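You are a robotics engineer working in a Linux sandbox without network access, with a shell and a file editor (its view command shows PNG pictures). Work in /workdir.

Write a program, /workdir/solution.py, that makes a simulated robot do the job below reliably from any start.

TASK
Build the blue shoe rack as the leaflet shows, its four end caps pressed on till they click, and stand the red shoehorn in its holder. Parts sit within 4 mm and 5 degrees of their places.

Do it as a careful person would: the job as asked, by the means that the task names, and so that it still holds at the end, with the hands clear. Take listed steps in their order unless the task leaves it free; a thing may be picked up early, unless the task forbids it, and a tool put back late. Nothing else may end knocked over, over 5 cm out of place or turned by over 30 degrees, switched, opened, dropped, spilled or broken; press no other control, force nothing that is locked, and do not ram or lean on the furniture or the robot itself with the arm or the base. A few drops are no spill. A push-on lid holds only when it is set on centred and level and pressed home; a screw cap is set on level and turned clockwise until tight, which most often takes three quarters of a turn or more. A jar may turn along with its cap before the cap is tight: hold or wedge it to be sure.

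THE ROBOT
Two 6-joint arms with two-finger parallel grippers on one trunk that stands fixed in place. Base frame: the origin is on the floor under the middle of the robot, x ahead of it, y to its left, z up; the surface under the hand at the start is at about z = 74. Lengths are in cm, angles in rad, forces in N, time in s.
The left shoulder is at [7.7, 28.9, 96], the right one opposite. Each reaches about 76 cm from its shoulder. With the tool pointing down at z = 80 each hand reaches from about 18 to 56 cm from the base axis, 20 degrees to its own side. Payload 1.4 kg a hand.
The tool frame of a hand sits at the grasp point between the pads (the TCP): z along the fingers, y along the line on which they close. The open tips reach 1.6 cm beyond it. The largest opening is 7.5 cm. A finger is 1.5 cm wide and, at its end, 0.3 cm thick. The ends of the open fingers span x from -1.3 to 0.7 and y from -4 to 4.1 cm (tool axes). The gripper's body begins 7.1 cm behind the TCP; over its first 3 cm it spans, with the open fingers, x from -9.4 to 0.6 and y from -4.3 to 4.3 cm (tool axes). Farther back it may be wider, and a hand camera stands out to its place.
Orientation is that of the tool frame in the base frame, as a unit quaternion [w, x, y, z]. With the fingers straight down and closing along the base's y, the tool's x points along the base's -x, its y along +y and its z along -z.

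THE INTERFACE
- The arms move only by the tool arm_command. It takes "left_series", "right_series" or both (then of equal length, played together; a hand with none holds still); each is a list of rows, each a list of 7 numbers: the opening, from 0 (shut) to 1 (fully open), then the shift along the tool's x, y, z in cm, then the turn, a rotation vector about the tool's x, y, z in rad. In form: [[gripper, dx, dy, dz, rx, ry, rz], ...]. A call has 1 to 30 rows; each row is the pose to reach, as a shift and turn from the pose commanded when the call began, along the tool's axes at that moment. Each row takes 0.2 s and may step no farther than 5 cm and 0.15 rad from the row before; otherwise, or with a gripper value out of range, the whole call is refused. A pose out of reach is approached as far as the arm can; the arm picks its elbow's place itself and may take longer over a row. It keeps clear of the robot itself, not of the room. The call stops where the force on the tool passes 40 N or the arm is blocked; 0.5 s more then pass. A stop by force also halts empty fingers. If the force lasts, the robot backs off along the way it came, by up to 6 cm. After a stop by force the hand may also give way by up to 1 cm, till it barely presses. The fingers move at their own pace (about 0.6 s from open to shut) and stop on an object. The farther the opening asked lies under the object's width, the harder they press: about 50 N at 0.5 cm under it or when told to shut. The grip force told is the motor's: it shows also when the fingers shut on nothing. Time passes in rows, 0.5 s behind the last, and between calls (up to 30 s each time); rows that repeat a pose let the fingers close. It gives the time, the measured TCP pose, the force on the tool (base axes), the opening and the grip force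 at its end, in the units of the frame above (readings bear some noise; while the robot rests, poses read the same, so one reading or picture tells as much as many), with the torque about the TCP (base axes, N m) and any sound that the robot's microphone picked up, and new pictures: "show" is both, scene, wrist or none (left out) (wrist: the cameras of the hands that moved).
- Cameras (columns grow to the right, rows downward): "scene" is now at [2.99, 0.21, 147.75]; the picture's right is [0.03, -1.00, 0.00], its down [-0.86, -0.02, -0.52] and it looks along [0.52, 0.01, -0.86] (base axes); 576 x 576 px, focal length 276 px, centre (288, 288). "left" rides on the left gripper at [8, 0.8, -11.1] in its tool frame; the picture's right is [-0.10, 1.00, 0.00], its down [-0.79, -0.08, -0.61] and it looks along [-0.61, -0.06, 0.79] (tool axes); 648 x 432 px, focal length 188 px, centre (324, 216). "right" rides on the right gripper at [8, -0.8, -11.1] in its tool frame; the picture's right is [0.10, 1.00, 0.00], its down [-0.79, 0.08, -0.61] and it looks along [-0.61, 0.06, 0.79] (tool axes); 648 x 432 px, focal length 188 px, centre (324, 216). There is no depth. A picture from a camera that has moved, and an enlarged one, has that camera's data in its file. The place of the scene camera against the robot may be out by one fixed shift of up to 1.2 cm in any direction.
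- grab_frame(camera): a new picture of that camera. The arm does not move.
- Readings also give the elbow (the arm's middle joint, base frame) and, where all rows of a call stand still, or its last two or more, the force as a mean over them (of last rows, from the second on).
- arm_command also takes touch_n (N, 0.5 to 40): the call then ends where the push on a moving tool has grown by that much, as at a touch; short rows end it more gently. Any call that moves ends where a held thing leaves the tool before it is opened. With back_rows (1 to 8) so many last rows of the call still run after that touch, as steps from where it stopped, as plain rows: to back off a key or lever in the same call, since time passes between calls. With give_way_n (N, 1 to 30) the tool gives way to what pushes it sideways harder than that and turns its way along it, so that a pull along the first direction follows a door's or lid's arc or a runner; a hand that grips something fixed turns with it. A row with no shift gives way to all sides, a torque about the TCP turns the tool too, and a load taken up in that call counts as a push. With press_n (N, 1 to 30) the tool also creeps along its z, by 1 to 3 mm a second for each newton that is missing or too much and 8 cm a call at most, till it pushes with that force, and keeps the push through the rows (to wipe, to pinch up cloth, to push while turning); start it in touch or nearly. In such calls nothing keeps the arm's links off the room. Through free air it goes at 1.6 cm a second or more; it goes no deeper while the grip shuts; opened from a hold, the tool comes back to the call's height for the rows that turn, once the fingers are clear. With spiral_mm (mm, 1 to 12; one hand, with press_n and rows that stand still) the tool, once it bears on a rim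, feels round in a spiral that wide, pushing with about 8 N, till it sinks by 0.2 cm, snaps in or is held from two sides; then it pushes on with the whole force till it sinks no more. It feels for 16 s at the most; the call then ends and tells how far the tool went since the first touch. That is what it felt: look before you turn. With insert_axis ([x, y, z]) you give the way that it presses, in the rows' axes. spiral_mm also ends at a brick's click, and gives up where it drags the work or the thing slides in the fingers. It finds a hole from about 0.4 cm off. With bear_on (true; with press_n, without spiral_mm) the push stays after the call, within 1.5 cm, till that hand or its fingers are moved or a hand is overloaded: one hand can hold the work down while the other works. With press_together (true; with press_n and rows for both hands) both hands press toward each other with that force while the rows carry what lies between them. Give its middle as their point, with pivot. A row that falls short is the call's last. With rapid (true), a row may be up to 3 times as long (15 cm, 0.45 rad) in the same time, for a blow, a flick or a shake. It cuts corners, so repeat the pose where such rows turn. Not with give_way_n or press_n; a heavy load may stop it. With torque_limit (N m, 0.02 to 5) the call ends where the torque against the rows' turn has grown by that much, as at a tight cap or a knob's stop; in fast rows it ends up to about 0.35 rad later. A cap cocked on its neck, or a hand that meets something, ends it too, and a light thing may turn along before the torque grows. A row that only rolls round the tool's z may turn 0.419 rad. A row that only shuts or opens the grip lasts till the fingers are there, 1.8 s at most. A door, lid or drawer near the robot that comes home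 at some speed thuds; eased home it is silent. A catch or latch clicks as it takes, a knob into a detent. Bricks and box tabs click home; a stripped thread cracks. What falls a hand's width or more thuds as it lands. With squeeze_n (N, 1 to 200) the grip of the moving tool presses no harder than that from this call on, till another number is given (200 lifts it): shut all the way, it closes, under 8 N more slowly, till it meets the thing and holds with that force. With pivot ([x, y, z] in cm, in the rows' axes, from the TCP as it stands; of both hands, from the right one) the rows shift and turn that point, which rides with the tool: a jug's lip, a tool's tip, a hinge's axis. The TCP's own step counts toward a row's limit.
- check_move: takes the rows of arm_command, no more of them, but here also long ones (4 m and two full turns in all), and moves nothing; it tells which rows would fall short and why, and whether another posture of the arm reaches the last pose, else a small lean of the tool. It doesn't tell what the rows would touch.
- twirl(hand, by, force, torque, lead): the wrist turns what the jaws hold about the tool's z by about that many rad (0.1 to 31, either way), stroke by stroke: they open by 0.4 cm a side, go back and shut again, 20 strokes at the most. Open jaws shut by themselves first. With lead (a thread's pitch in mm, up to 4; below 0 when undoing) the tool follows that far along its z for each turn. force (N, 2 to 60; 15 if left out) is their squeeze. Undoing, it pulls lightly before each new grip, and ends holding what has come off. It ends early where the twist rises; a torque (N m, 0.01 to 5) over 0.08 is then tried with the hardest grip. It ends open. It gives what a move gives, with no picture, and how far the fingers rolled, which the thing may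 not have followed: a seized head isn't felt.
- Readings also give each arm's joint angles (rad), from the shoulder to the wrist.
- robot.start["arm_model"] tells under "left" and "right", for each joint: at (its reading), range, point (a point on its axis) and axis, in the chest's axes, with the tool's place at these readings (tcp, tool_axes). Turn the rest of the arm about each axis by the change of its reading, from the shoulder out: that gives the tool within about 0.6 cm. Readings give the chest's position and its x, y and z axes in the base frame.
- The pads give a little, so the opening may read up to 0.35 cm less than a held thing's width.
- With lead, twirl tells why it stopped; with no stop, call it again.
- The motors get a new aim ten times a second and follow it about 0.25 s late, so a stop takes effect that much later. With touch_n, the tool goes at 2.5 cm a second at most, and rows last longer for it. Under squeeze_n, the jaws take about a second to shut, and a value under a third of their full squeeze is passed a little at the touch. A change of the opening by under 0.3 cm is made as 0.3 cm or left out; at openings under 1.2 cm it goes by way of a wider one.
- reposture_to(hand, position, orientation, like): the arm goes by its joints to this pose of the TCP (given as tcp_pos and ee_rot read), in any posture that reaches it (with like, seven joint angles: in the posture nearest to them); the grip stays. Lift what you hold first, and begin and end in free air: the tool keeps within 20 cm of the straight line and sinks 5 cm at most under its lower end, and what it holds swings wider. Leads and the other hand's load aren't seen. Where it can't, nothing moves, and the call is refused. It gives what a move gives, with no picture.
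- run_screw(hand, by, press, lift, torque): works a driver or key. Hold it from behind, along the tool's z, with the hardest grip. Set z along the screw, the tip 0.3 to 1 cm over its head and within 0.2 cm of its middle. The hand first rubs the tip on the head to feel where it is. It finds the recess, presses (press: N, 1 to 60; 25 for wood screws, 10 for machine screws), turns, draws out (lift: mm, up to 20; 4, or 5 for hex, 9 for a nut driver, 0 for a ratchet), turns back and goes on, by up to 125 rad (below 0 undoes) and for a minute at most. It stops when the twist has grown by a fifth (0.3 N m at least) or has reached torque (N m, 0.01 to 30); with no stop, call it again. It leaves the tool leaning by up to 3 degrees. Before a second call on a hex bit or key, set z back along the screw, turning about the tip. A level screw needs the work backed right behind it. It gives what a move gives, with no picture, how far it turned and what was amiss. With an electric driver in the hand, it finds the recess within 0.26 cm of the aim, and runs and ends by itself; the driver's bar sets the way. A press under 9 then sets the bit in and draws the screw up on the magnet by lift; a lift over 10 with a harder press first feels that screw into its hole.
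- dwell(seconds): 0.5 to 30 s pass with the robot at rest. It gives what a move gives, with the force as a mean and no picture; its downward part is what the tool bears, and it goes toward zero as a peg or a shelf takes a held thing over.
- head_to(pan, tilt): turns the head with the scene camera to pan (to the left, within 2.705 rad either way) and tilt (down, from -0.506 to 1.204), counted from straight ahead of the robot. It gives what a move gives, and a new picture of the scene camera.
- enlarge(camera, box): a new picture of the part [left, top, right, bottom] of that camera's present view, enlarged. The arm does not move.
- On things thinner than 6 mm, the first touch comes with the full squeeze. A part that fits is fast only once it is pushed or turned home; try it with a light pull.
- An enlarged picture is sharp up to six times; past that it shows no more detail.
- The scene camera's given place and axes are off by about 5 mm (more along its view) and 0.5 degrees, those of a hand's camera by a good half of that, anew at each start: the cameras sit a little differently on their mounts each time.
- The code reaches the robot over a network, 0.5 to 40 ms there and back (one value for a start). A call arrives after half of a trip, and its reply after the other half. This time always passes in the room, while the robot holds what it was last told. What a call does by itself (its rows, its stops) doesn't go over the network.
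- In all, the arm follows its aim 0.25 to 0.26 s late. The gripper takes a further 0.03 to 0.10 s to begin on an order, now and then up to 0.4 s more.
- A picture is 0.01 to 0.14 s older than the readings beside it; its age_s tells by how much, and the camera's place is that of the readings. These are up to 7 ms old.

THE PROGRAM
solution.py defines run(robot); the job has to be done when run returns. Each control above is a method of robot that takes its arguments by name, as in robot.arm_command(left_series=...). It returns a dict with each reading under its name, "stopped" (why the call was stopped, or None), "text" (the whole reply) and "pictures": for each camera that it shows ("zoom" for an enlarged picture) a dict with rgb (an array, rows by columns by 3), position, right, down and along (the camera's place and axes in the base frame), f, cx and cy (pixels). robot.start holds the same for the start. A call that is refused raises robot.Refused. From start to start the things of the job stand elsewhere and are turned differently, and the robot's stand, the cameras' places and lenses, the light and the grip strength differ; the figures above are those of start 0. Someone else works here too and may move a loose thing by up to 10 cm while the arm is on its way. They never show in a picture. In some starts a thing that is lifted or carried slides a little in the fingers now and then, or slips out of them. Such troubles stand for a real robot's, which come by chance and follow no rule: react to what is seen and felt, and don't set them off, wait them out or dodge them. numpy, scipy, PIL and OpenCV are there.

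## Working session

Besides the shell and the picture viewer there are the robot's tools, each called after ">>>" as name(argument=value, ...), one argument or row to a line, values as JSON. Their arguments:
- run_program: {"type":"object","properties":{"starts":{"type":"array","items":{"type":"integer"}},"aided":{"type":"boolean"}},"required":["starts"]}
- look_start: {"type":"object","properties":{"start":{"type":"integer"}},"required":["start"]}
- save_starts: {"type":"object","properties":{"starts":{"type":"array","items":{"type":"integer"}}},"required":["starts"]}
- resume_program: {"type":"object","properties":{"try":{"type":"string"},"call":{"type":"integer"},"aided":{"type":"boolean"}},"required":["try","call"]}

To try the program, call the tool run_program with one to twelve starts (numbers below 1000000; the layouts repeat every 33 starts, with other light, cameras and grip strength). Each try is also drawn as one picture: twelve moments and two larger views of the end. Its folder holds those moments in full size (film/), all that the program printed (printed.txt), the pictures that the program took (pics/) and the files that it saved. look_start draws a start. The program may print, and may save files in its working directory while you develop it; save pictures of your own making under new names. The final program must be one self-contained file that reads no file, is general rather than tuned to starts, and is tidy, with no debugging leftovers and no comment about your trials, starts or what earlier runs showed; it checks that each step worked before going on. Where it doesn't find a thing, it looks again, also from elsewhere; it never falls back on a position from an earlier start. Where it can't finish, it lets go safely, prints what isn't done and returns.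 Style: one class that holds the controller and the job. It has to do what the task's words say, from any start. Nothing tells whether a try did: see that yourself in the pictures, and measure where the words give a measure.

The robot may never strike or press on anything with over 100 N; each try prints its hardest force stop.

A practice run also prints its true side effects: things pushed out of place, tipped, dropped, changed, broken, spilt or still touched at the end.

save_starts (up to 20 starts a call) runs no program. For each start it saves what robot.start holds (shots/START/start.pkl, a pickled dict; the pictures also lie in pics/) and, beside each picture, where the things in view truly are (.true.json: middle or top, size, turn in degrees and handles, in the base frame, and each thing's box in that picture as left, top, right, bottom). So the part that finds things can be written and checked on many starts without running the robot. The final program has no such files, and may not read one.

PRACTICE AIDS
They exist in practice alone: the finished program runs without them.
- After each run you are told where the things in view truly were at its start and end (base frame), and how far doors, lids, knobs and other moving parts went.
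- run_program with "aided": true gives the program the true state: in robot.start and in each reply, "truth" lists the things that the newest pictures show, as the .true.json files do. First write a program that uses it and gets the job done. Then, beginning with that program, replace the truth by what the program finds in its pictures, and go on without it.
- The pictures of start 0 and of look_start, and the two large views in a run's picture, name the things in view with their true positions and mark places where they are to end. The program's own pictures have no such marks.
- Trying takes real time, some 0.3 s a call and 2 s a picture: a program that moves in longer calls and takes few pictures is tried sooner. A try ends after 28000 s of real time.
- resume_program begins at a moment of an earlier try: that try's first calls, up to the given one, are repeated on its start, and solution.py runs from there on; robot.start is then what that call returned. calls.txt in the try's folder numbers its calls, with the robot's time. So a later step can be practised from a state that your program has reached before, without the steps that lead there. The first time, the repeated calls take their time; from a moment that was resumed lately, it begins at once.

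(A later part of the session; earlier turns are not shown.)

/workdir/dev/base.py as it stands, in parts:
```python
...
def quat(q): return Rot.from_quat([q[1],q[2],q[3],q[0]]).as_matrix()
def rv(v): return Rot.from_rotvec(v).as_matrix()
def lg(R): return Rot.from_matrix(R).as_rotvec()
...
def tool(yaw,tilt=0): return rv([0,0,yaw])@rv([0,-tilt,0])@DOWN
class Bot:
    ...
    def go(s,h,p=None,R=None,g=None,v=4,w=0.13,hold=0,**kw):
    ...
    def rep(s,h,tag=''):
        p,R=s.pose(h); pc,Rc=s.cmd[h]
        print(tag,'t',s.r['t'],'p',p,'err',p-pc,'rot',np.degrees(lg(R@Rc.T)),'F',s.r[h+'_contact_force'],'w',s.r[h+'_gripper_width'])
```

>>> run_program(
  starts=[3],
  aided=true,
)

```text
start 3: the program ran to its end; ended at 61 s after 69 calls; force stops 0; side effects: none; picture: runs/004_start3/film.png
truly, at the start (base frame, cm): blue rack foot middle [37.3, -3.9, 75.8], turned -84.0 degrees; steel rail middle [50.1, 42.8, 76.0], turned -1.0 degrees; steel rail middle [50.1, 39.7, 76.0], turned -1.0 degrees; steel rail middle [50.0, 36.6, 76.0], turned -1.0 degrees; steel rail middle [50.0, 33.5, 76.0], turned -1.0 degrees; steel rail middle [49.9, 30.4, 76.0], turned -1.0 degrees; steel rail middle [49.9, 27.3, 76.0], turned -1.0 degrees; steel rail middle [49.9, 24.2, 76.0], turned -1.0 degrees; steel rail middle [49.8, 21.1, 76.0], turned -1.0 degrees; grey rack post middle [49.2, -29.9, 84.1], turned -101.0 degrees; grey rack post middle [53.8, -30.8, 84.1], turned -101.0 degrees; grey rack post middle [58.5, -31.7, 84.1], turned -101.0 degrees; grey rack post middle [63.1, -32.6, 84.1], turned -101.0 degrees; blue side frame middle [52.7, -23.1, 75.3], turned -89.0 degrees; blue side frame middle [58.5, -2.6, 75.3], turned -5.0 degrees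; red shoehorn middle [44.5, -29.5, 82.1], turned -101.0 degrees
truly, at the end (base frame, cm): blue rack foot middle [37.8, 2.7, 75.8], turned -85.0 degrees; steel rail middle [50.1, 42.8, 76.0], turned -1.0 degrees; steel rail middle [50.1, 39.7, 76.0], turned -1.0 degrees; steel rail middle [50.0, 36.6, 76.0], turned -1.0 degrees; steel rail middle [50.0, 33.5, 76.0], turned -1.0 degrees; steel rail middle [50.0, 30.4, 76.0], turned -1.0 degrees; steel rail middle [49.9, 27.3, 76.0], turned -1.0 degrees; steel rail middle [49.9, 24.2, 76.0], turned -1.0 degrees; steel rail middle [49.8, 21.1, 76.0], turned -1.0 degrees; grey rack post middle [49.2, -29.9, 84.1], turned -101.0 degrees; grey rack post middle [53.8, -30.8, 84.1], turned -101.0 degrees; grey rack post middle [58.5, -31.7, 84.1], turned -101.0 degrees; grey rack post middle [63.1, -32.6, 84.1], turned -101.0 degrees; blue side frame middle [52.7, -23.1, 75.3], turned -89.0 degrees; blue side frame middle [58.5, -2.6, 75.3], turned -5.0 degrees; red shoehorn middle [44.5, -29.5, 82.1], turned -101.0 degrees
w 7.5
dwell t 49.6 p [ 37.   -17.95  85.88] err [ 0.    0.05 -0.12] rot [0.229 0.229 0.   ] F [-0.7, -0.4, -2.1] w 7.5
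above t 50.3 p [ 37.98 -16.95  83.15] err [-0.52  0.05  0.15] rot [-0.166  1.025 -1.258] F [-4.2, -0.8, 0.6] w 7.5
down t 52.3 p [ 38.29 -16.5   77.16] err [-0.21  0.    0.16] rot [ 0.092  0.463 -0.228] F [0.5, -0.4, 1.8] w 7.5
grip t 54.0 p [ 38.22 -16.42  76.91] err [-0.28  0.08 -0.09] rot [0.784 0.383 1.266] F [-1.3, -1.3, 0.3] w 2.59
t: 54.0
left_tcp_pos: [27.16, 44.11, 97.16]
left_ee_rot: [-0.004, -0.005, 1.0, 0.002]
left_contact_force: [0.5, 1.1, -0.2]
left_mean force: [0.63, 0.26, 0.33]
left_torque: [0.0, 0.02, -0.02]
left_gripper_width: 7.5
left_grasp_force: 0.1
left_joint angles: [-0.503, 0.082, 0.0, 1.777, 1.29, 1.578, -0.492]
left_elbow: [9.61, 31.99, 122.29]
right_tcp_pos: [38.22, -16.42, 76.91]
right_ee_rot: [-0.003, -0.061, 0.998, 0.007]
right_contact_force: [-1.3, -1.3, 0.3]
right_mean force: [-0.78, -0.67, 1.1]
right_torque: [0.41, -0.18, 0.17]
right_gripper_width: 2.59
right_grasp_force: 56.9
right_joint angles: [0.361, 0.705, 0.0, 1.752, 0.686, 1.557, 0.239]
right_elbow: [23.9, -23.2, 116.09]
right joints allow a turn about the tool's z of: [1.745, -2.443]
chest position: [-0.01, -0.0, 96.0]
chest axes: [[1.0, 0.0, 0.0], [0.0, 1.0, 0.0], [0.0, 0.0, 1.0]]
head pan, tilt: [0.009, 1.084]
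drag t 57.8 p [38.41 -9.07 77.23] err [-0.09 -0.57  0.23] rot [-0.143  0.566  1.609] F [-5.8, -9.7, 3.7] w 2.59
t: 57.8
left_tcp_pos: [27.16, 44.11, 97.16]
left_ee_rot: [-0.004, -0.005, 1.0, 0.002]
left_contact_force: [0.9, 0.4, 0.5]
left_torque: [-0.01, -0.03, 0.01]
left_gripper_width: 7.5
left_grasp_force: 0.1
left_joint angles: [-0.503, 0.082, 0.0, 1.777, 1.29, 1.578, -0.492]
left_elbow: [9.61, 31.99, 122.29]
right_tcp_pos: [38.41, -9.07, 77.23]
right_ee_rot: [-0.005, -0.064, 0.998, -0.001]
right_contact_force: [-5.8, -9.7, 3.7]
right_torque: [1.1, -0.45, 0.02]
right_gripper_width: 2.59
right_grasp_force: 57.0
right_joint angles: [0.529, 0.813, 0.0, 1.536, 0.803, 1.567, 0.398]
right_elbow: [24.27, -19.31, 114.09]
right joints allow a turn about the tool's z of: [1.571, -2.618]
chest position: [-0.02, -0.01, 96.0]
chest axes: [[1.0, 0.0, 0.0001], [0.0, 1.0, 0.0002], [-0.0001, -0.0002, 1.0]]
head pan, tilt: [0.009, 1.084]
open t 59.5 p [38.44 -8.68 77.11] err [-0.06 -0.18  0.11] rot [-0.137  0.452  0.344] F [-4.5, -2.5, 0.6] w 7.47
up t 60.7 p [39.26 -8.05 88.45] err [ 0.76  0.45 -0.55] rot [ 0.738 -0.995  0.344] F [1.3, -0.6, -2.9] w 7.47
```

```bash
cd /workdir; cut -c1-130 runs/004_start3/printed.txt | head -85; ls runs/004_start3/pics
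```

```text
far t 2.1 p [ 29.56 -20.18  92.16] err [-0.44 -0.18  0.16] rot [0.229 0.688 1.146] F [-3.7, -1.2, -1.3] w 7.5
t: 2.1
left_tcp_pos: [27.15, 44.11, 97.16]
left_ee_rot: [-0.004, -0.005, 1.0, 0.002]
left_contact_force: [0.2, 0.3, 1.0]
left_torque: [0.03, -0.01, 0.02]
left_gripper_width: 7.5
left_grasp_force: 0.1
left_joint angles: [-0.503, 0.082, 0.0, 1.777, 1.29, 1.578, -0.492]
left_elbow: [9.61, 31.99, 122.29]
right_tcp_pos: [29.56, -20.18, 92.16]
right_ee_rot: [-0.006, -0.01, 1.0, 0.002]
right_contact_force: [-3.7, -1.2, -1.3]
right_torque: [0.0, 0.02, 0.02]
right_gripper_width: 7.5
right_grasp_force: 0.0
right_joint angles: [0.337, 0.129, 0.0, 1.923, 1.1, 1.564, 0.314]
right_elbow: [11.1, -28.2, 122.19]
right joints allow a turn about the tool's z of: [1.745, -2.443]
chest position: [-0.01, -0.0, 96.0]
chest axes: [[1.0, 0.0, 0.0], [0.0, 1.0, 0.0], [0.0, 0.0, 1.0]]
head pan, tilt: [0.009, 1.084]
far t 3.3 p [ 36.62 -18.    86.05] err [-0.38  0.    0.05] rot [0.344 0.573 0.115] F [-4.5, -0.2, -0.8] w 7.5
0 0.1 t 4.0 p [ 37.01 -17.88  86.  ] err [-0.09  0.12  0.  ] rot [0.458 0.229 0.115] F [-4.7, -1.3, 0.1] w 7.5
0 0.1 t 4.8 p [ 37.02 -17.88  86.  ] err [-0.18  0.12  0.  ] rot [0.458 0.229 0.115] F [-5.3, -2.1, -0.4] w 7.5
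0 0.1 t 5.5 p [ 37.19 -17.85  86.  ] err [-0.11  0.15  0.  ] rot [0.458 0.115 0.   ] F [-5.7, -1.2, 0.1] w 7.5
0 0.1 t 6.2 p [ 37.33 -17.8   85.98] err [-0.07  0.2  -0.02] rot [0.458 0.    0.115] F [-5.3, -1.0, -0.3] w 7.5
0 0.1 t 6.9 p [ 37.51 -17.82  86.07] err [0.01 0.18 0.07] rot [ 0.344 -0.229  0.   ] F [-5.1, -1.1, -0.2] w 7.5
0 0.1 t 7.7 p [ 37.55 -17.84  86.03] err [-0.05  0.16  0.03] rot [ 0.344 -0.115 -0.115] F [-5.9, -0.8, 0.1] w 7.5
0 -0.1 t 8.4 p [ 37.59 -17.84  86.07] err [0.09 0.16 0.07] rot [ 0.344 -0.229 -0.115] F [-2.3, -0.6, 1.1] w 7.5
0 -0.1 t 9.1 p [ 37.49 -17.85  86.03] err [0.09 0.15 0.03] rot [ 0.344 -0.115 -0.115] F [2.5, 1.5, 1.3] w 7.5
0 -0.1 t 9.9 p [ 37.31 -17.89  85.94] err [ 0.01  0.11 -0.06] rot [ 0.344  0.229 -0.115] F [2.7, 0.8, 0.2] w 7.5
0 -0.1 t 10.6 p [ 37.12 -17.99  85.84] err [-0.08  0.01 -0.16] rot [ 0.229  0.458 -0.115] F [4.6, 2.2, 0.6] w 7.5
0 -0.1 t 11.3 p [ 36.97 -17.98  85.81] err [-0.13  0.02 -0.19] rot [0.115 0.573 0.   ] F [5.2, 2.2, -1.9] w 7.5
0 -0.1 t 12.1 p [ 36.89 -18.02  85.81] err [-0.11 -0.02 -0.19] rot [0.115 0.688 0.   ] F [4.7, 1.4, -0.9] w 7.5
0 -0.1 t 12.8 p [ 36.76 -17.98  85.81] err [-0.14  0.02 -0.19] rot [0.115 0.802 0.115] F [4.4, 1.2, -0.4] w 7.5
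0 -0.1 t 13.5 p [ 36.64 -17.98  85.82] err [-0.16  0.02 -0.18] rot [0.115 0.688 0.229] F [5.2, 1.5, -1.1] w 7.5
0 -0.1 t 14.2 p [ 36.57 -18.02  85.84] err [-0.13 -0.02 -0.16] rot [0.115 0.688 0.115] F [5.1, 1.0, -1.2] w 7.5
0 -0.1 t 15.0 p [ 36.49 -18.05  85.83] err [-0.11 -0.05 -0.17] rot [0.115 0.688 0.115] F [5.2, 1.3, -0.5] w 7.5
0 0.1 t 15.7 p [ 36.5  -18.05  85.83] err [-0.2  -0.05 -0.17] rot [0.115 0.688 0.115] F [5.4, 2.3, -1.3] w 7.5
0 0.1 t 16.4 p [ 36.57 -18.03  85.86] err [-0.23 -0.03 -0.14] rot [0.115 0.688 0.115] F [-1.5, -0.3, -1.9] w 7.5
0 0.1 t 17.2 p [ 36.85 -17.98  86.01] err [-0.05  0.02  0.01] rot [0.344 0.344 0.115] F [-3.0, -1.3, -0.4] w 7.5
0 0.1 t 17.9 p [ 36.92 -17.97  85.98] err [-0.08  0.03 -0.02] rot [0.344 0.229 0.   ] F [-4.5, -2.6, -0.3] w 7.5
1 0.1 t 18.6 p [ 37.02 -17.86  86.05] err [0.02 0.04 0.05] rot [0.344 0.    0.115] F [-5.3, -1.4, -0.3] w 7.5
1 0.1 t 19.4 p [ 37.   -17.81  86.03] err [ 0.   -0.01  0.03] rot [0.344 0.115 0.229] F [-4.9, -2.1, -1.1] w 7.5
1 0.1 t 20.1 p [ 37.01 -17.72  86.06] err [ 0.01 -0.02  0.06] rot [0.344 0.    0.344] F [-5.3, -2.3, -0.1] w 7.5
1 0.1 t 20.8 p [ 37.02 -17.58  86.08] err [0.02 0.02 0.08] rot [ 0.344 -0.115  0.458] F [-4.4, -2.0, -0.1] w 7.5
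1 0.1 t 21.5 p [ 37.04 -17.53  86.03] err [ 0.04 -0.03  0.03] rot [0.344 0.    0.458] F [-4.3, -2.5, 0.7] w 7.5
1 0.1 t 22.3 p [ 36.96 -17.4   86.07] err [-0.04 -0.    0.07] rot [0.344 0.    0.458] F [-3.3, -0.9, -0.7] w 7.5
1 -0.1 t 23.0 p [ 37.02 -17.47  86.06] err [0.02 0.03 0.06] rot [ 0.458 -0.115  0.344] F [-2.2, -0.3, 0.5] w 7.5
1 -0.1 t 23.7 p [ 37.05 -17.56  86.04] err [0.05 0.04 0.04] rot [ 0.344 -0.115  0.229] F [-3.0, -1.8, 0.9] w 7.5
1 -0.1 t 24.4 p [ 37.06 -17.59  86.06] err [0.06 0.11 0.06] rot [ 0.458 -0.115  0.115] F [1.8, 0.6, -0.3] w 7.5
1 -0.1 t 25.2 p [ 36.98 -17.73  85.98] err [-0.02  0.07 -0.02] rot [0.344 0.115 0.   ] F [2.4, 1.2, 0.9] w 7.5
1 -0.1 t 25.9 p [ 37.   -17.78  85.99] err [ 0.    0.12 -0.01] rot [ 0.344  0.115 -0.115] F [-0.7, 1.1, 0.5] w 7.5
1 -0.1 t 26.6 p [ 37.03 -17.9   86.01] err [0.03 0.1  0.01] rot [ 0.344  0.115 -0.344] F [1.8, 0.6, 0.0] w 7.5
1 -0.1 t 27.4 p [ 37.07 -17.98  85.98] err [ 0.07  0.12 -0.02] rot [ 0.344  0.115 -0.344] F [1.2, 1.1, 0.5] w 7.5
1 -0.1 t 28.1 p [ 37.08 -17.99  85.98] err [ 0.08  0.21 -0.02] rot [ 0.344  0.115 -0.344] F [1.5, 0.9, 1.1] w 7.5
1 -0.1 t 28.8 p [ 36.95 -18.23  85.91] err [-0.05  0.07 -0.09] rot [ 0.229  0.458 -0.458] F [4.4, 1.5, -0.3] w 7.5
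1 -0.1 t 29.6 p [ 36.95 -18.23  85.91] err [-0.05  0.17 -0.09] rot [ 0.229  0.458 -0.458] F [4.4, 2.3, -0.3] w 7.5
1 0.1 t 30.3 p [ 36.95 -18.23  85.91] err [-0.05  0.07 -0.09] rot [ 0.229  0.458 -0.458] F [5.2, 1.5, -1.2] w 7.5
1 0.1 t 31.0 p [ 36.94 -18.19  85.91] err [-0.06  0.01 -0.09] rot [ 0.229  0.344 -0.344] F [-0.1, 0.6, -2.0] w 7.5
1 0.1 t 31.8 p [ 36.92 -18.1   85.9 ] err [-0.08  0.   -0.1 ] rot [ 0.229  0.344 -0.229] F [-2.6, -0.4, -1.9] w 7.5
1 0.1 t 32.5 p [ 36.9  -18.02  85.93] err [-0.1  -0.02 -0.07] rot [0.229 0.344 0.   ] F [3.5, 1.1, -0.8] w 7.5
2 0.1 t 33.2 p [ 36.94 -18.03  85.97] err [-0.06 -0.03 -0.13] rot [ 0.229  0.344 -0.115] F [-1.2, -0.8, -2.4] w 7.5
2 0.1 t 33.9 p [ 36.9  -17.96  86.  ] err [-0.1   0.04 -0.2 ] rot [0.229 0.344 0.   ] F [0.0, -0.9, -3.4] w 7.5
2 0.1 t 34.7 p [ 36.99 -17.96  86.12] err [-0.01  0.04 -0.18] rot [0.229 0.229 0.   ] F [-0.1, -0.4, -1.7] w 7.5
2 0.1 t 35.4 p [ 36.95 -17.97  86.15] err [-0.05  0.03 -0.25] rot [0.229 0.344 0.   ] F [0.3, 0.7, -3.3] w 7.5
2 0.1 t 36.1 p [ 37.02 -17.91  86.27] err [ 0.02  0.09 -0.23] rot [0.229 0.344 0.115] F [0.0, -1.0, -2.8] w 7.5
2 0.1 t 36.9 p [ 37.08 -17.93  86.38] err [ 0.08  0.07 -0.22] rot [0.229 0.229 0.   ] F [-0.6, -0.7, -0.7] w 7.5
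2 -0.1 t 37.6 p [ 37.09 -17.93  86.38] err [ 0.09  0.07 -0.12] rot [0.229 0.229 0.   ] F [1.9, 0.4, -0.9] w 7.5
2 -0.1 t 38.3 p [ 37.1  -17.92  86.36] err [ 0.1   0.08 -0.04] rot [0.229 0.229 0.   ] F [3.3, 0.8, -0.5] w 7.5
2 -0.1 t 39.0 p [ 37.01 -17.91  86.31] err [0.01 0.09 0.01] rot [0.229 0.344 0.   ] F [2.1, 0.3, 0.8] w 7.5
2 -0.1 t 39.8 p [ 36.84 -18.    86.18] err [-0.16  0.   -0.02] rot [0.115 0.573 0.   ] F [2.9, 1.2, 0.7] w 7.5
2 -0.1 t 40.5 p [ 36.87 -17.97  86.15] err [-0.13  0.03  0.05] rot [0.115 0.458 0.115] F [-0.5, -0.8, 0.4] w 7.5
2 -0.1 t 41.2 p [ 36.91 -18.    86.15] err [-0.09  0.    0.15] rot [0.229 0.458 0.   ] F [-0.8, 0.5, 0.1] w 7.5
2 -0.1 t 42.0 p [ 36.88 -18.03  86.03] err [-0.12 -0.03  0.13] rot [0.229 0.458 0.   ] F [1.5, 0.4, 0.9] w 7.5
2 -0.1 t 42.7 p [ 36.86 -18.06  85.97] err [-0.14 -0.06  0.17] rot [ 0.229  0.458 -0.115] F [1.9, 1.3, 2.0] w 7.5
2 -0.1 t 43.4 p [ 36.94 -17.97  85.82] err [-0.06  0.03  0.12] rot [0.229 0.458 0.   ] F [-2.3, -1.0, 1.6] w 7.5
2 -0.1 t 44.2 p [ 36.98 -17.98  85.78] err [-0.02  0.02  0.18] rot [0.229 0.344 0.   ] F [-0.6, 0.0, 1.6] w 7.5
2 0.1 t 44.9 p [ 36.98 -17.98  85.78] err [-0.02  0.02  0.08] rot [0.229 0.344 0.   ] F [0.9, 0.7, 1.9] w 7.5
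2 0.1 t 45.6 p [ 36.96 -17.95  85.81] err [-0.04  0.05  0.01] rot [0.229 0.344 0.   ] F [-2.4, -0.6, -0.7] w 7.5
2 0.1 t 46.4 p [ 37.01 -17.95  85.84] err [ 0.01  0.05 -0.06] rot [0.229 0.229 0.   ] F [-3.5, -0.4, -0.2] w 7.5
2 0.1 t 47.1 p [ 37.   -17.95  85.88] err [ 0.    0.05 -0.12] rot [0.229 0.229 0.   ] F [-0.9, 0.7, -1.9] w 7.5
dwell t 49.6 p [ 37.   -17.95  85.88] err [ 0.    0.05 -0.12] rot [0.229 0.229 0.   ] F [-0.7, -0.4, -2.1] w 7.5
above t 50.3 p [ 37.98 -16.95  83.15] err [-0.52  0.05  0.15] rot [-0.166  1.025 -1.258] F [-4.2, -0.8, 0.6] w 7.5
000_left.json
000_left.png
000_right.json
000_right.png
000_scene.json
000_scene.png
073_right.json
073_right.png
073_scene.json
073_scene.png
074_right.json
074_right.png
074_scene.json
074_scene.png
075_right.json
075_right.png
075_scene.json
075_scene.png
076_right.json
076_right.png
076_scene.json
076_scene.png
078_right.json
078_right.png
078_scene.json
078_scene.png
```

```bash
cd /workdir; python3 -c "
import cv2,numpy as np
a=[cv2.imread(f'runs/004_start3/pics/{n}_right.png') for n in ('073','075')]
s=[cv2.resize(cv2.imread(f'runs/004_start3/pics/{n}_scene.png')[150:366,150:474],(648,432)) for n in ('073','075')]
cv2.imwrite('pics/t.png',np.vstack([np.hstack(a),np.hstack(s)]))"
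```

```text
(no output)
```

View /workdir/pics/t.png

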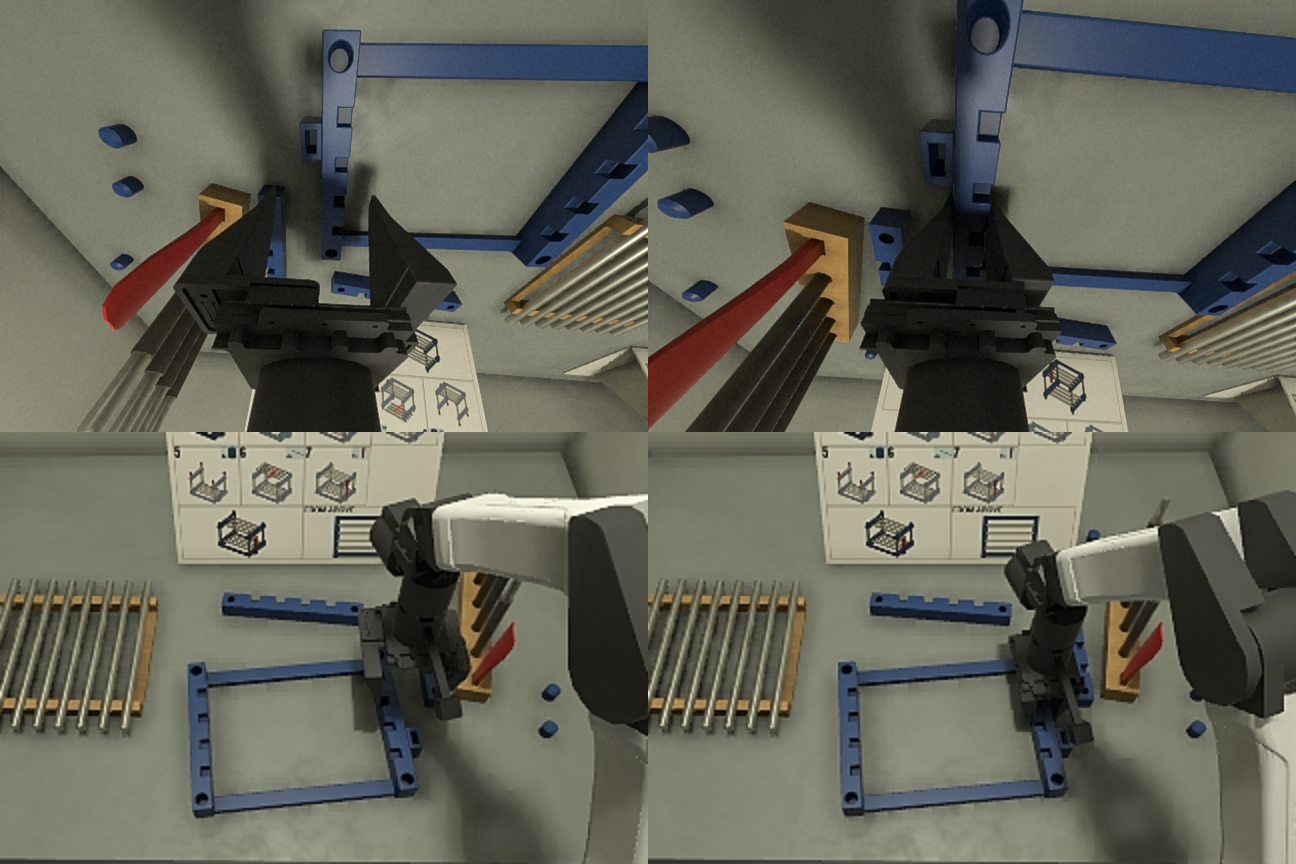

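```bash
cd /workdir; cat > dev/kin_fit.py <<'E'
import sys; sys.path.insert(0,'dev')
from base import *
from scipy.optimize import least_squares
def Rx(a): return rv([a,0,0])
def Ry(a): return rv([0,a,0])
def Rz(a): return rv([0,0,a])
def fk(q,s,P):
    A=Rz(s*q[0]); p=np.array([6,-30*s,96.])+A@[P[0],0,0]
    p=p+A@Ry(q[1])@[0,0,P[1]]; e=p
    p=p+A@Ry(q[1]+q[3])@[P[2],0,P[3]]
    W=A@Ry(q[1]+q[3]+q[4]); p=p+W@[0,0,P[4]]
    R=W@Rx(s*(q[5]-np.pi/2))@Rz(s*q[6])
    return p+R@[P[5],s*P[7],P[6]],R,e
D=[]
for i in range(20):
    d=pickle.load(open(f'shots/{i}/start.pkl','rb'))
    for h,s in (('left',-1),('right',1)):
        D.append((d['arm_model'][h]['at'],s,np.array(d[h+'_tcp_pos']),quat(d[h+'_ee_rot']),np.array(d[h+'_elbow'])))
def res(P):
    return np.concatenate([np.r_[fk(q,s,P)[0]-p,fk(q,s,P)[2]-e] for q,s,p,R,e in D])
P0=np.array([2,26.4,-6,24.5,7.4,4.4,16.7,0])
r=least_squares(lambda P:np.r_[res(P),0.01*(P-P0)],P0); print(r.x,np.abs(res(r.x)).max())
print(np.abs([np.degrees(lg(fk(q,s,r.x)[1]@R.T)) for q,s,p,R,e in D]).max(0))
m=pickle.load(open('shots/3/start.pkl','rb'))['arm_model']['right']
P=np.array(m['point']); print([np.linalg.norm(P[i+1]-P[i]) for i in range(6)], np.array(m['tool_axes'])@(m['tcp']-P[6]), np.array(m['tool_axes'])@(P[6]-P[4]))
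for i in range(3):
  d=pickle.load(open(f'shots/{i}/start.pkl','rb'))
  for h in('left','right'):
    c=d['pictures'][h]; R=quat(d[h+'_ee_rot']); print(h,R.T@(c['position']-d[h+'_tcp_pos']),R.T@c['right'],R.T@c['along'])
E
python3 dev/kin_fit.py
```

```text
[ 1.996 26.393 -5.987 24.504  7.208  4.397 16.798  0.001] 0.07060819283686115
[0.084 0.089 0.103]
[np.float64(4.5546240240002245), np.float64(0.0), np.float64(26.404196636141005), np.float64(25.228670198803577), np.float64(8.382654710770332), np.float64(5.297707051168456)] [ 4.395 -0.004 13.1  ] [-0.026  0.047 10.931]
left [  7.994   0.816 -11.27 ] [-0.097  0.995  0.   ] [-0.61 -0.06  0.79]
right [  8.055  -0.776 -11.103] [0.099 0.995 0.   ] [-0.609  0.06   0.791]
left [  7.993   0.805 -11.313] [-0.096  0.995  0.002] [-0.607 -0.06   0.792]
right [  8.06   -0.779 -11.096] [ 0.098  0.995 -0.   ] [-0.609  0.06   0.791]
left [  8.017   0.762 -11.28 ] [-0.096  0.995 -0.002] [-0.61  -0.057  0.79 ]
right [  8.027  -0.753 -11.139] [ 0.098  0.995 -0.   ] [-0.609  0.06   0.791]
```

```bash
cd /workdir; cat >> dev/base.py <<'E'
    def to(s,h,p=None,R=None,**kw):
        s.go(h,p,R,hold=2,**kw)
LOG=[]
def snap(b,cam,box=None,tag=''):
    r=b.robot.enlarge(camera=cam,box=box) if box else b.robot.grab_frame(camera=cam)
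    p=r['pictures']['zoom' if box else cam]
    LOG.append(dict(tag=tag,cam=cam,pic=p,read={k:v for k,v in b.r.items() if k!='pictures'},truth=r.get('truth')))
    return p
def proj(c,P):
    d=np.asarray(P,float)-c['position']; z=d@c['along']
    return np.stack([c['cx']+c['f']*(d@c['right'])/z,c['cy']+c['f']*(d@c['down'])/z],-1)
def zoom(b,cam,full,P,half,tag=''):
    u,v=proj(full,P); k=1 if cam=='scene' else 1.5
    return snap(b,cam,[int(u-half*k),int(v-half),int(u+half*k),int(v+half)],tag)
def save(): pickle.dump(LOG,open('log.pkl','wb'))
E
cat dev/base.py > solution.py; cat >> solution.py <<'E'
def run(robot):
    b=Bot(robot); h='right'
    sc=robot.start['pictures']['scene']
    for P in ([37.3,-3.9,76],): zoom(b,'scene',sc,P,70,'foot')
    for P in ([38,-17,77],[36,10,77],[58.5,-2.6,76],[52.7,-23,76],[55,-31,85],[50,32,76]): zoom(b,'scene',sc,P,48,'sc')
    b.to(h,[30,-20,97],tool(0))
    for i,(p,R) in enumerate([([38,-8,92],tool(0)),([36,-14,86],tool(0.2)),([38,-14,84],tool(0.9)),([40,0,85],tool(0.6,0.3))]):
        b.to(h,p,R); c=snap(b,h,tag=f'foot{i}')
        if i in(1,2):
            zoom(b,h,c,[29,-17.5,77],50,'hole'); zoom(b,h,c,[34,-18.5,77],50,'holder')
    b.to(h,[40,0,92],tool(0.6,0.3)); b.to(h,[52,-3,84],tool(0.6,0.5)); c=snap(b,h,tag='frame'); zoom(b,h,c,[58.5,-2.6,76],100,'frame')
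    b.to(h,[38,-15,98],tool(0,0.3)); b.to(h,[42,-29.3,97],tool(-0.19,0.3)); c=snap(b,h,tag='horn'); zoom(b,h,c,[44.5,-29.5,82],70,'horn')
    b.to(h,[46,-29.5,99],tool(-0.19,0.7));b.to(h,[48.2,-29.7,96],tool(-0.19,0.7)); c=snap(b,h,tag='post'); zoom(b,h,c,[49.2,-29.9,90],70,'post')
    save()
E
```

```text
(no output)
```

>>> run_program(
  starts=[3],
  aided=true,
)

```text
start 3: the program ran to its end; ended at 20 s after 32 calls; force stops 0; side effects: none; picture: runs/005_start3/film.png
truly, at the start (base frame, cm): blue rack foot middle [37.3, -3.9, 75.8], turned -84.0 degrees; steel rail middle [50.1, 42.8, 76.0], turned -1.0 degrees; steel rail middle [50.1, 39.7, 76.0], turned -1.0 degrees; steel rail middle [50.0, 36.6, 76.0], turned -1.0 degrees; steel rail middle [50.0, 33.5, 76.0], turned -1.0 degrees; steel rail middle [49.9, 30.4, 76.0], turned -1.0 degrees; steel rail middle [49.9, 27.3, 76.0], turned -1.0 degrees; steel rail middle [49.9, 24.2, 76.0], turned -1.0 degrees; steel rail middle [49.8, 21.1, 76.0], turned -1.0 degrees; grey rack post middle [49.2, -29.9, 84.1], turned -101.0 degrees; grey rack post middle [53.8, -30.8, 84.1], turned -101.0 degrees; grey rack post middle [58.5, -31.7, 84.1], turned -101.0 degrees; grey rack post middle [63.1, -32.6, 84.1], turned -101.0 degrees; blue side frame middle [52.7, -23.1, 75.3], turned -89.0 degrees; blue side frame middle [58.5, -2.6, 75.3], turned -5.0 degrees; red shoehorn middle [44.5, -29.5, 82.1], turned -101.0 degrees
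truly, at the end (base frame, cm): blue rack foot middle [37.3, -3.9, 75.8], turned -84.0 degrees; steel rail middle [50.1, 42.8, 76.0], turned -1.0 degrees; steel rail middle [50.1, 39.7, 76.0], turned -1.0 degrees; steel rail middle [50.0, 36.6, 76.0], turned -1.0 degrees; steel rail middle [50.0, 33.5, 76.0], turned -1.0 degrees; steel rail middle [49.9, 30.4, 76.0], turned -1.0 degrees; steel rail middle [49.9, 27.3, 76.0], turned -1.0 degrees; steel rail middle [49.9, 24.2, 76.0], turned -1.0 degrees; steel rail middle [49.8, 21.1, 76.0], turned -1.0 degrees; grey rack post middle [49.2, -29.9, 84.1], turned -101.0 degrees; grey rack post middle [53.8, -30.8, 84.1], turned -101.0 degrees; grey rack post middle [58.5, -31.7, 84.1], turned -101.0 degrees; grey rack post middle [63.1, -32.6, 84.1], turned -101.0 degrees; blue side frame middle [52.7, -23.1, 75.3], turned -89.0 degrees; blue side frame middle [58.5, -2.6, 75.3], turned -5.0 degrees; red shoehorn middle [44.5, -29.5, 82.1], turned -101.0 degrees
```

```bash
cd /workdir; ls runs/005_start3; cat > dev/mont.py <<'E'
import sys,pickle,cv2,numpy as np
def mont(ims,cols=2,out='pics/t.png',size=None):
    H=max(i.shape[0] for i in ims); W=max(i.shape[1] for i in ims)
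    ims=[np.pad(i,((0,H-i.shape[0]),(0,W-i.shape[1]),(0,0))) for i in ims]
    while len(ims)%cols: ims.append(np.zeros_like(ims[0]))
    m=np.vstack([np.hstack(ims[i:i+cols]) for i in range(0,len(ims),cols)])
    if size: m=cv2.resize(m,None,fx=size,fy=size,interpolation=cv2.INTER_AREA)
    cv2.imwrite('/workdir/'+out,m[...,::-1])
if __name__=='__main__':
    L=pickle.load(open(sys.argv[1],'rb'))
    if len(sys.argv)==2: print([(i,l['tag'],l['cam']) for i,l in enumerate(L)])
    else: mont([L[int(i)]['pic']['rgb'] for i in sys.argv[3:]],int(sys.argv[2]))
E
python3 dev/mont.py runs/005_start3/log.pkl; python3 dev/mont.py runs/005_start3/log.pkl 3 9 10 12 13 16 18
```

```text
calls.txt
film
film.png
log.pkl
pics
printed.txt
solution.py
[(0, 'foot', 'scene'), (1, 'sc', 'scene'), (2, 'sc', 'scene'), (3, 'sc', 'scene'), (4, 'sc', 'scene'), (5, 'sc', 'scene'), (6, 'sc', 'scene'), (7, 'foot0', 'right'), (8, 'foot1', 'right'), (9, 'hole', 'right'), (10, 'holder', 'right'), (11, 'foot2', 'right'), (12, 'hole', 'right'), (13, 'holder', 'right'), (14, 'foot3', 'right'), (15, 'frame', 'right'), (16, 'frame', 'right'), (17, 'horn', 'right'), (18, 'horn', 'right'), (19, 'post', 'right'), (20, 'post', 'right')]
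```

View /workdir/pics/t.png

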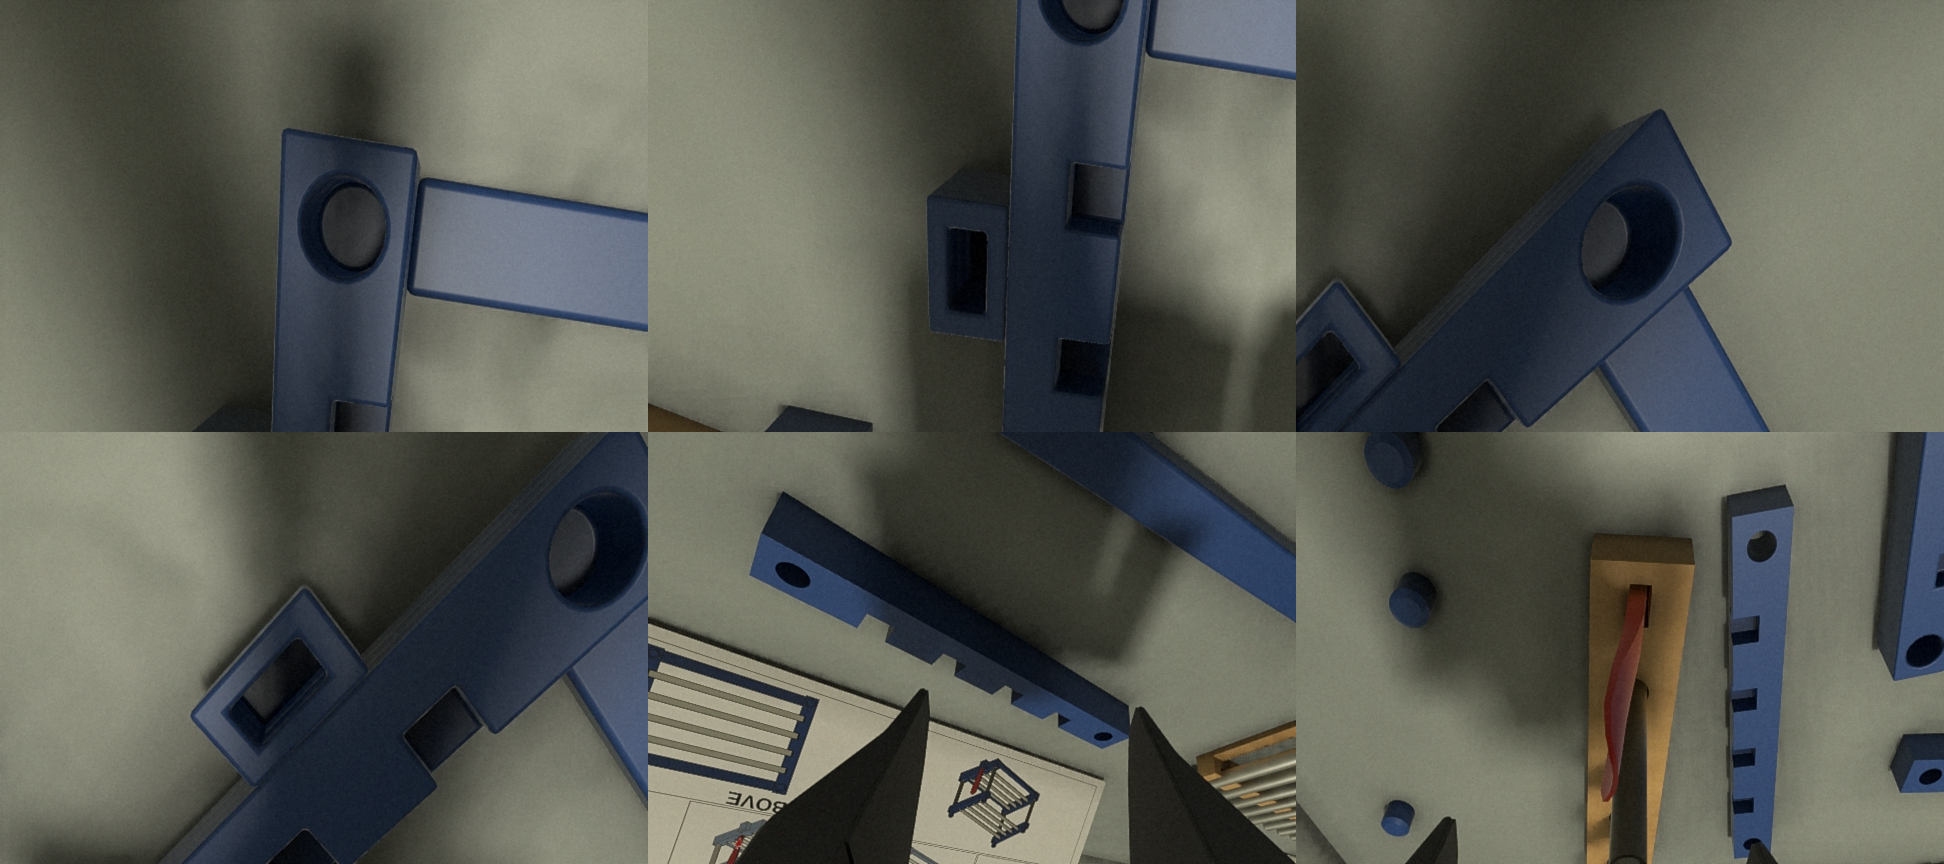

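```bash
cd /workdir; python3 dev/mont.py runs/005_start3/log.pkl 3 1 3 5 19 20 6
```

```text
(no output)
```

View /workdir/pics/t.png

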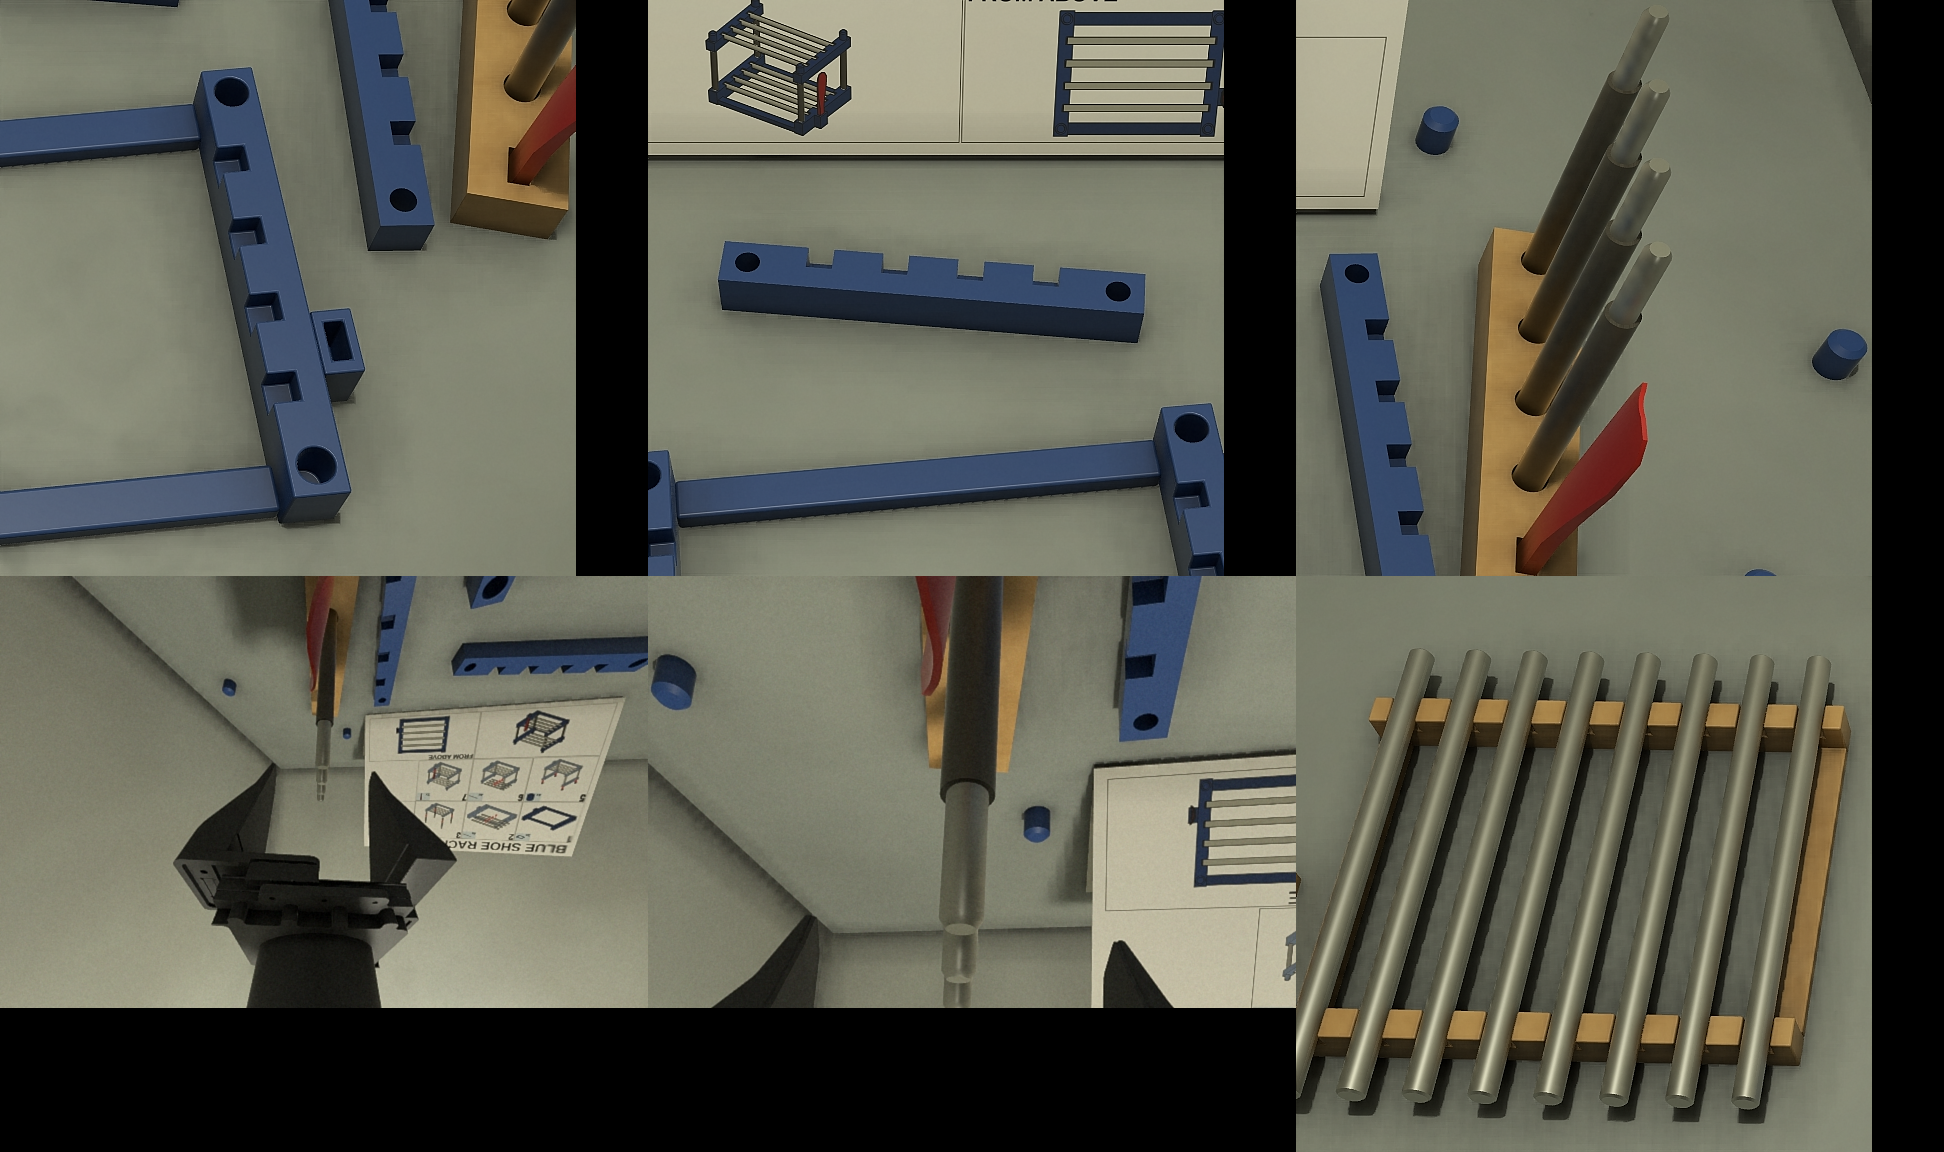

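```bash
cd /workdir; cat dev/base.py > solution.py; cat >> solution.py <<'E'
def run(robot):
    b=Bot(robot); h='right'
    b.to('left',[30,20,100],tool(-0.4,0.5)); b.to('left',[40,12,88],tool(-0.55,1.15))
    b.to(h,[30,-20,99],tool(0))
    def look(tag,Ps,half=40):
        c=snap(b,'left',tag=tag)
        for P in Ps: zoom(b,'left',c,P,half,tag)
        c=snap(b,h,tag=tag); c=snap(b,'scene',tag=tag); zoom(b,'scene',c,Ps[0],48,tag)
        b.rep(h,tag)
    R=tool(-0.19,0.3)
    b.to(h,[44.3,-29.5,97],R); b.to(h,[44.3,-29.7,87.5],R,v=1); b.go(h,g=0,hold=5); b.rep(h,'horn'); snap(b,h,tag='horn')
    b.to(h,[44.3,-29.7,97],R,v=1); b.to(h,[44,-4,100],tool(0.6,0.5)); look('horn',[[44,-4,94]],80)
    b.to(h,[44,-4,100],tool(1.3,0.3)); look('horn',[[44,-4,94]],80)
    b.to(h,[30,-38,95],tool(0,0.3));b.to(h,[30,-38,89],tool(0,0.3)); b.go(h,g=1,hold=4); b.to(h,[33,-38,100],tool(0,0.3))
    R=tool(-0.0,0.7)
    b.to(h,[48.2,-29.9,98],R); b.to(h,[49.2,-29.9,91.5],R,v=1); b.go(h,g=0,hold=5); b.rep(h,'post'); snap(b,h,tag='post')
    b.to(h,[49.2,-29.9,98],R,v=1); b.to(h,[42,-25,102],R); b.to(h,[46,-2,108],tool(0.6,0.9)); look('post',[[46,-2,99],[46,-2,91],[46,-2,108]],50)
    b.to(h,[30,-45,97],tool(0,0.3));b.go(h,g=1,hold=4); b.to(h,[33,-38,100],tool(0,0.3))
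    R=tool(-0.0,0.3)
    b.to(h,[52.7,-23.1,100],tool(0.6,0.4))
    b.to(h,[50,-5,98],tool(0.6,0.4))
    b.to(h,[40,-38,100],tool(0,0.1))
    b.to(h,[38,-38,82],tool(0,0.1)); c=snap(b,h,tag='cap'); print(LOG[-1]['truth'])
    save()
E
```

```text
(no output)
```

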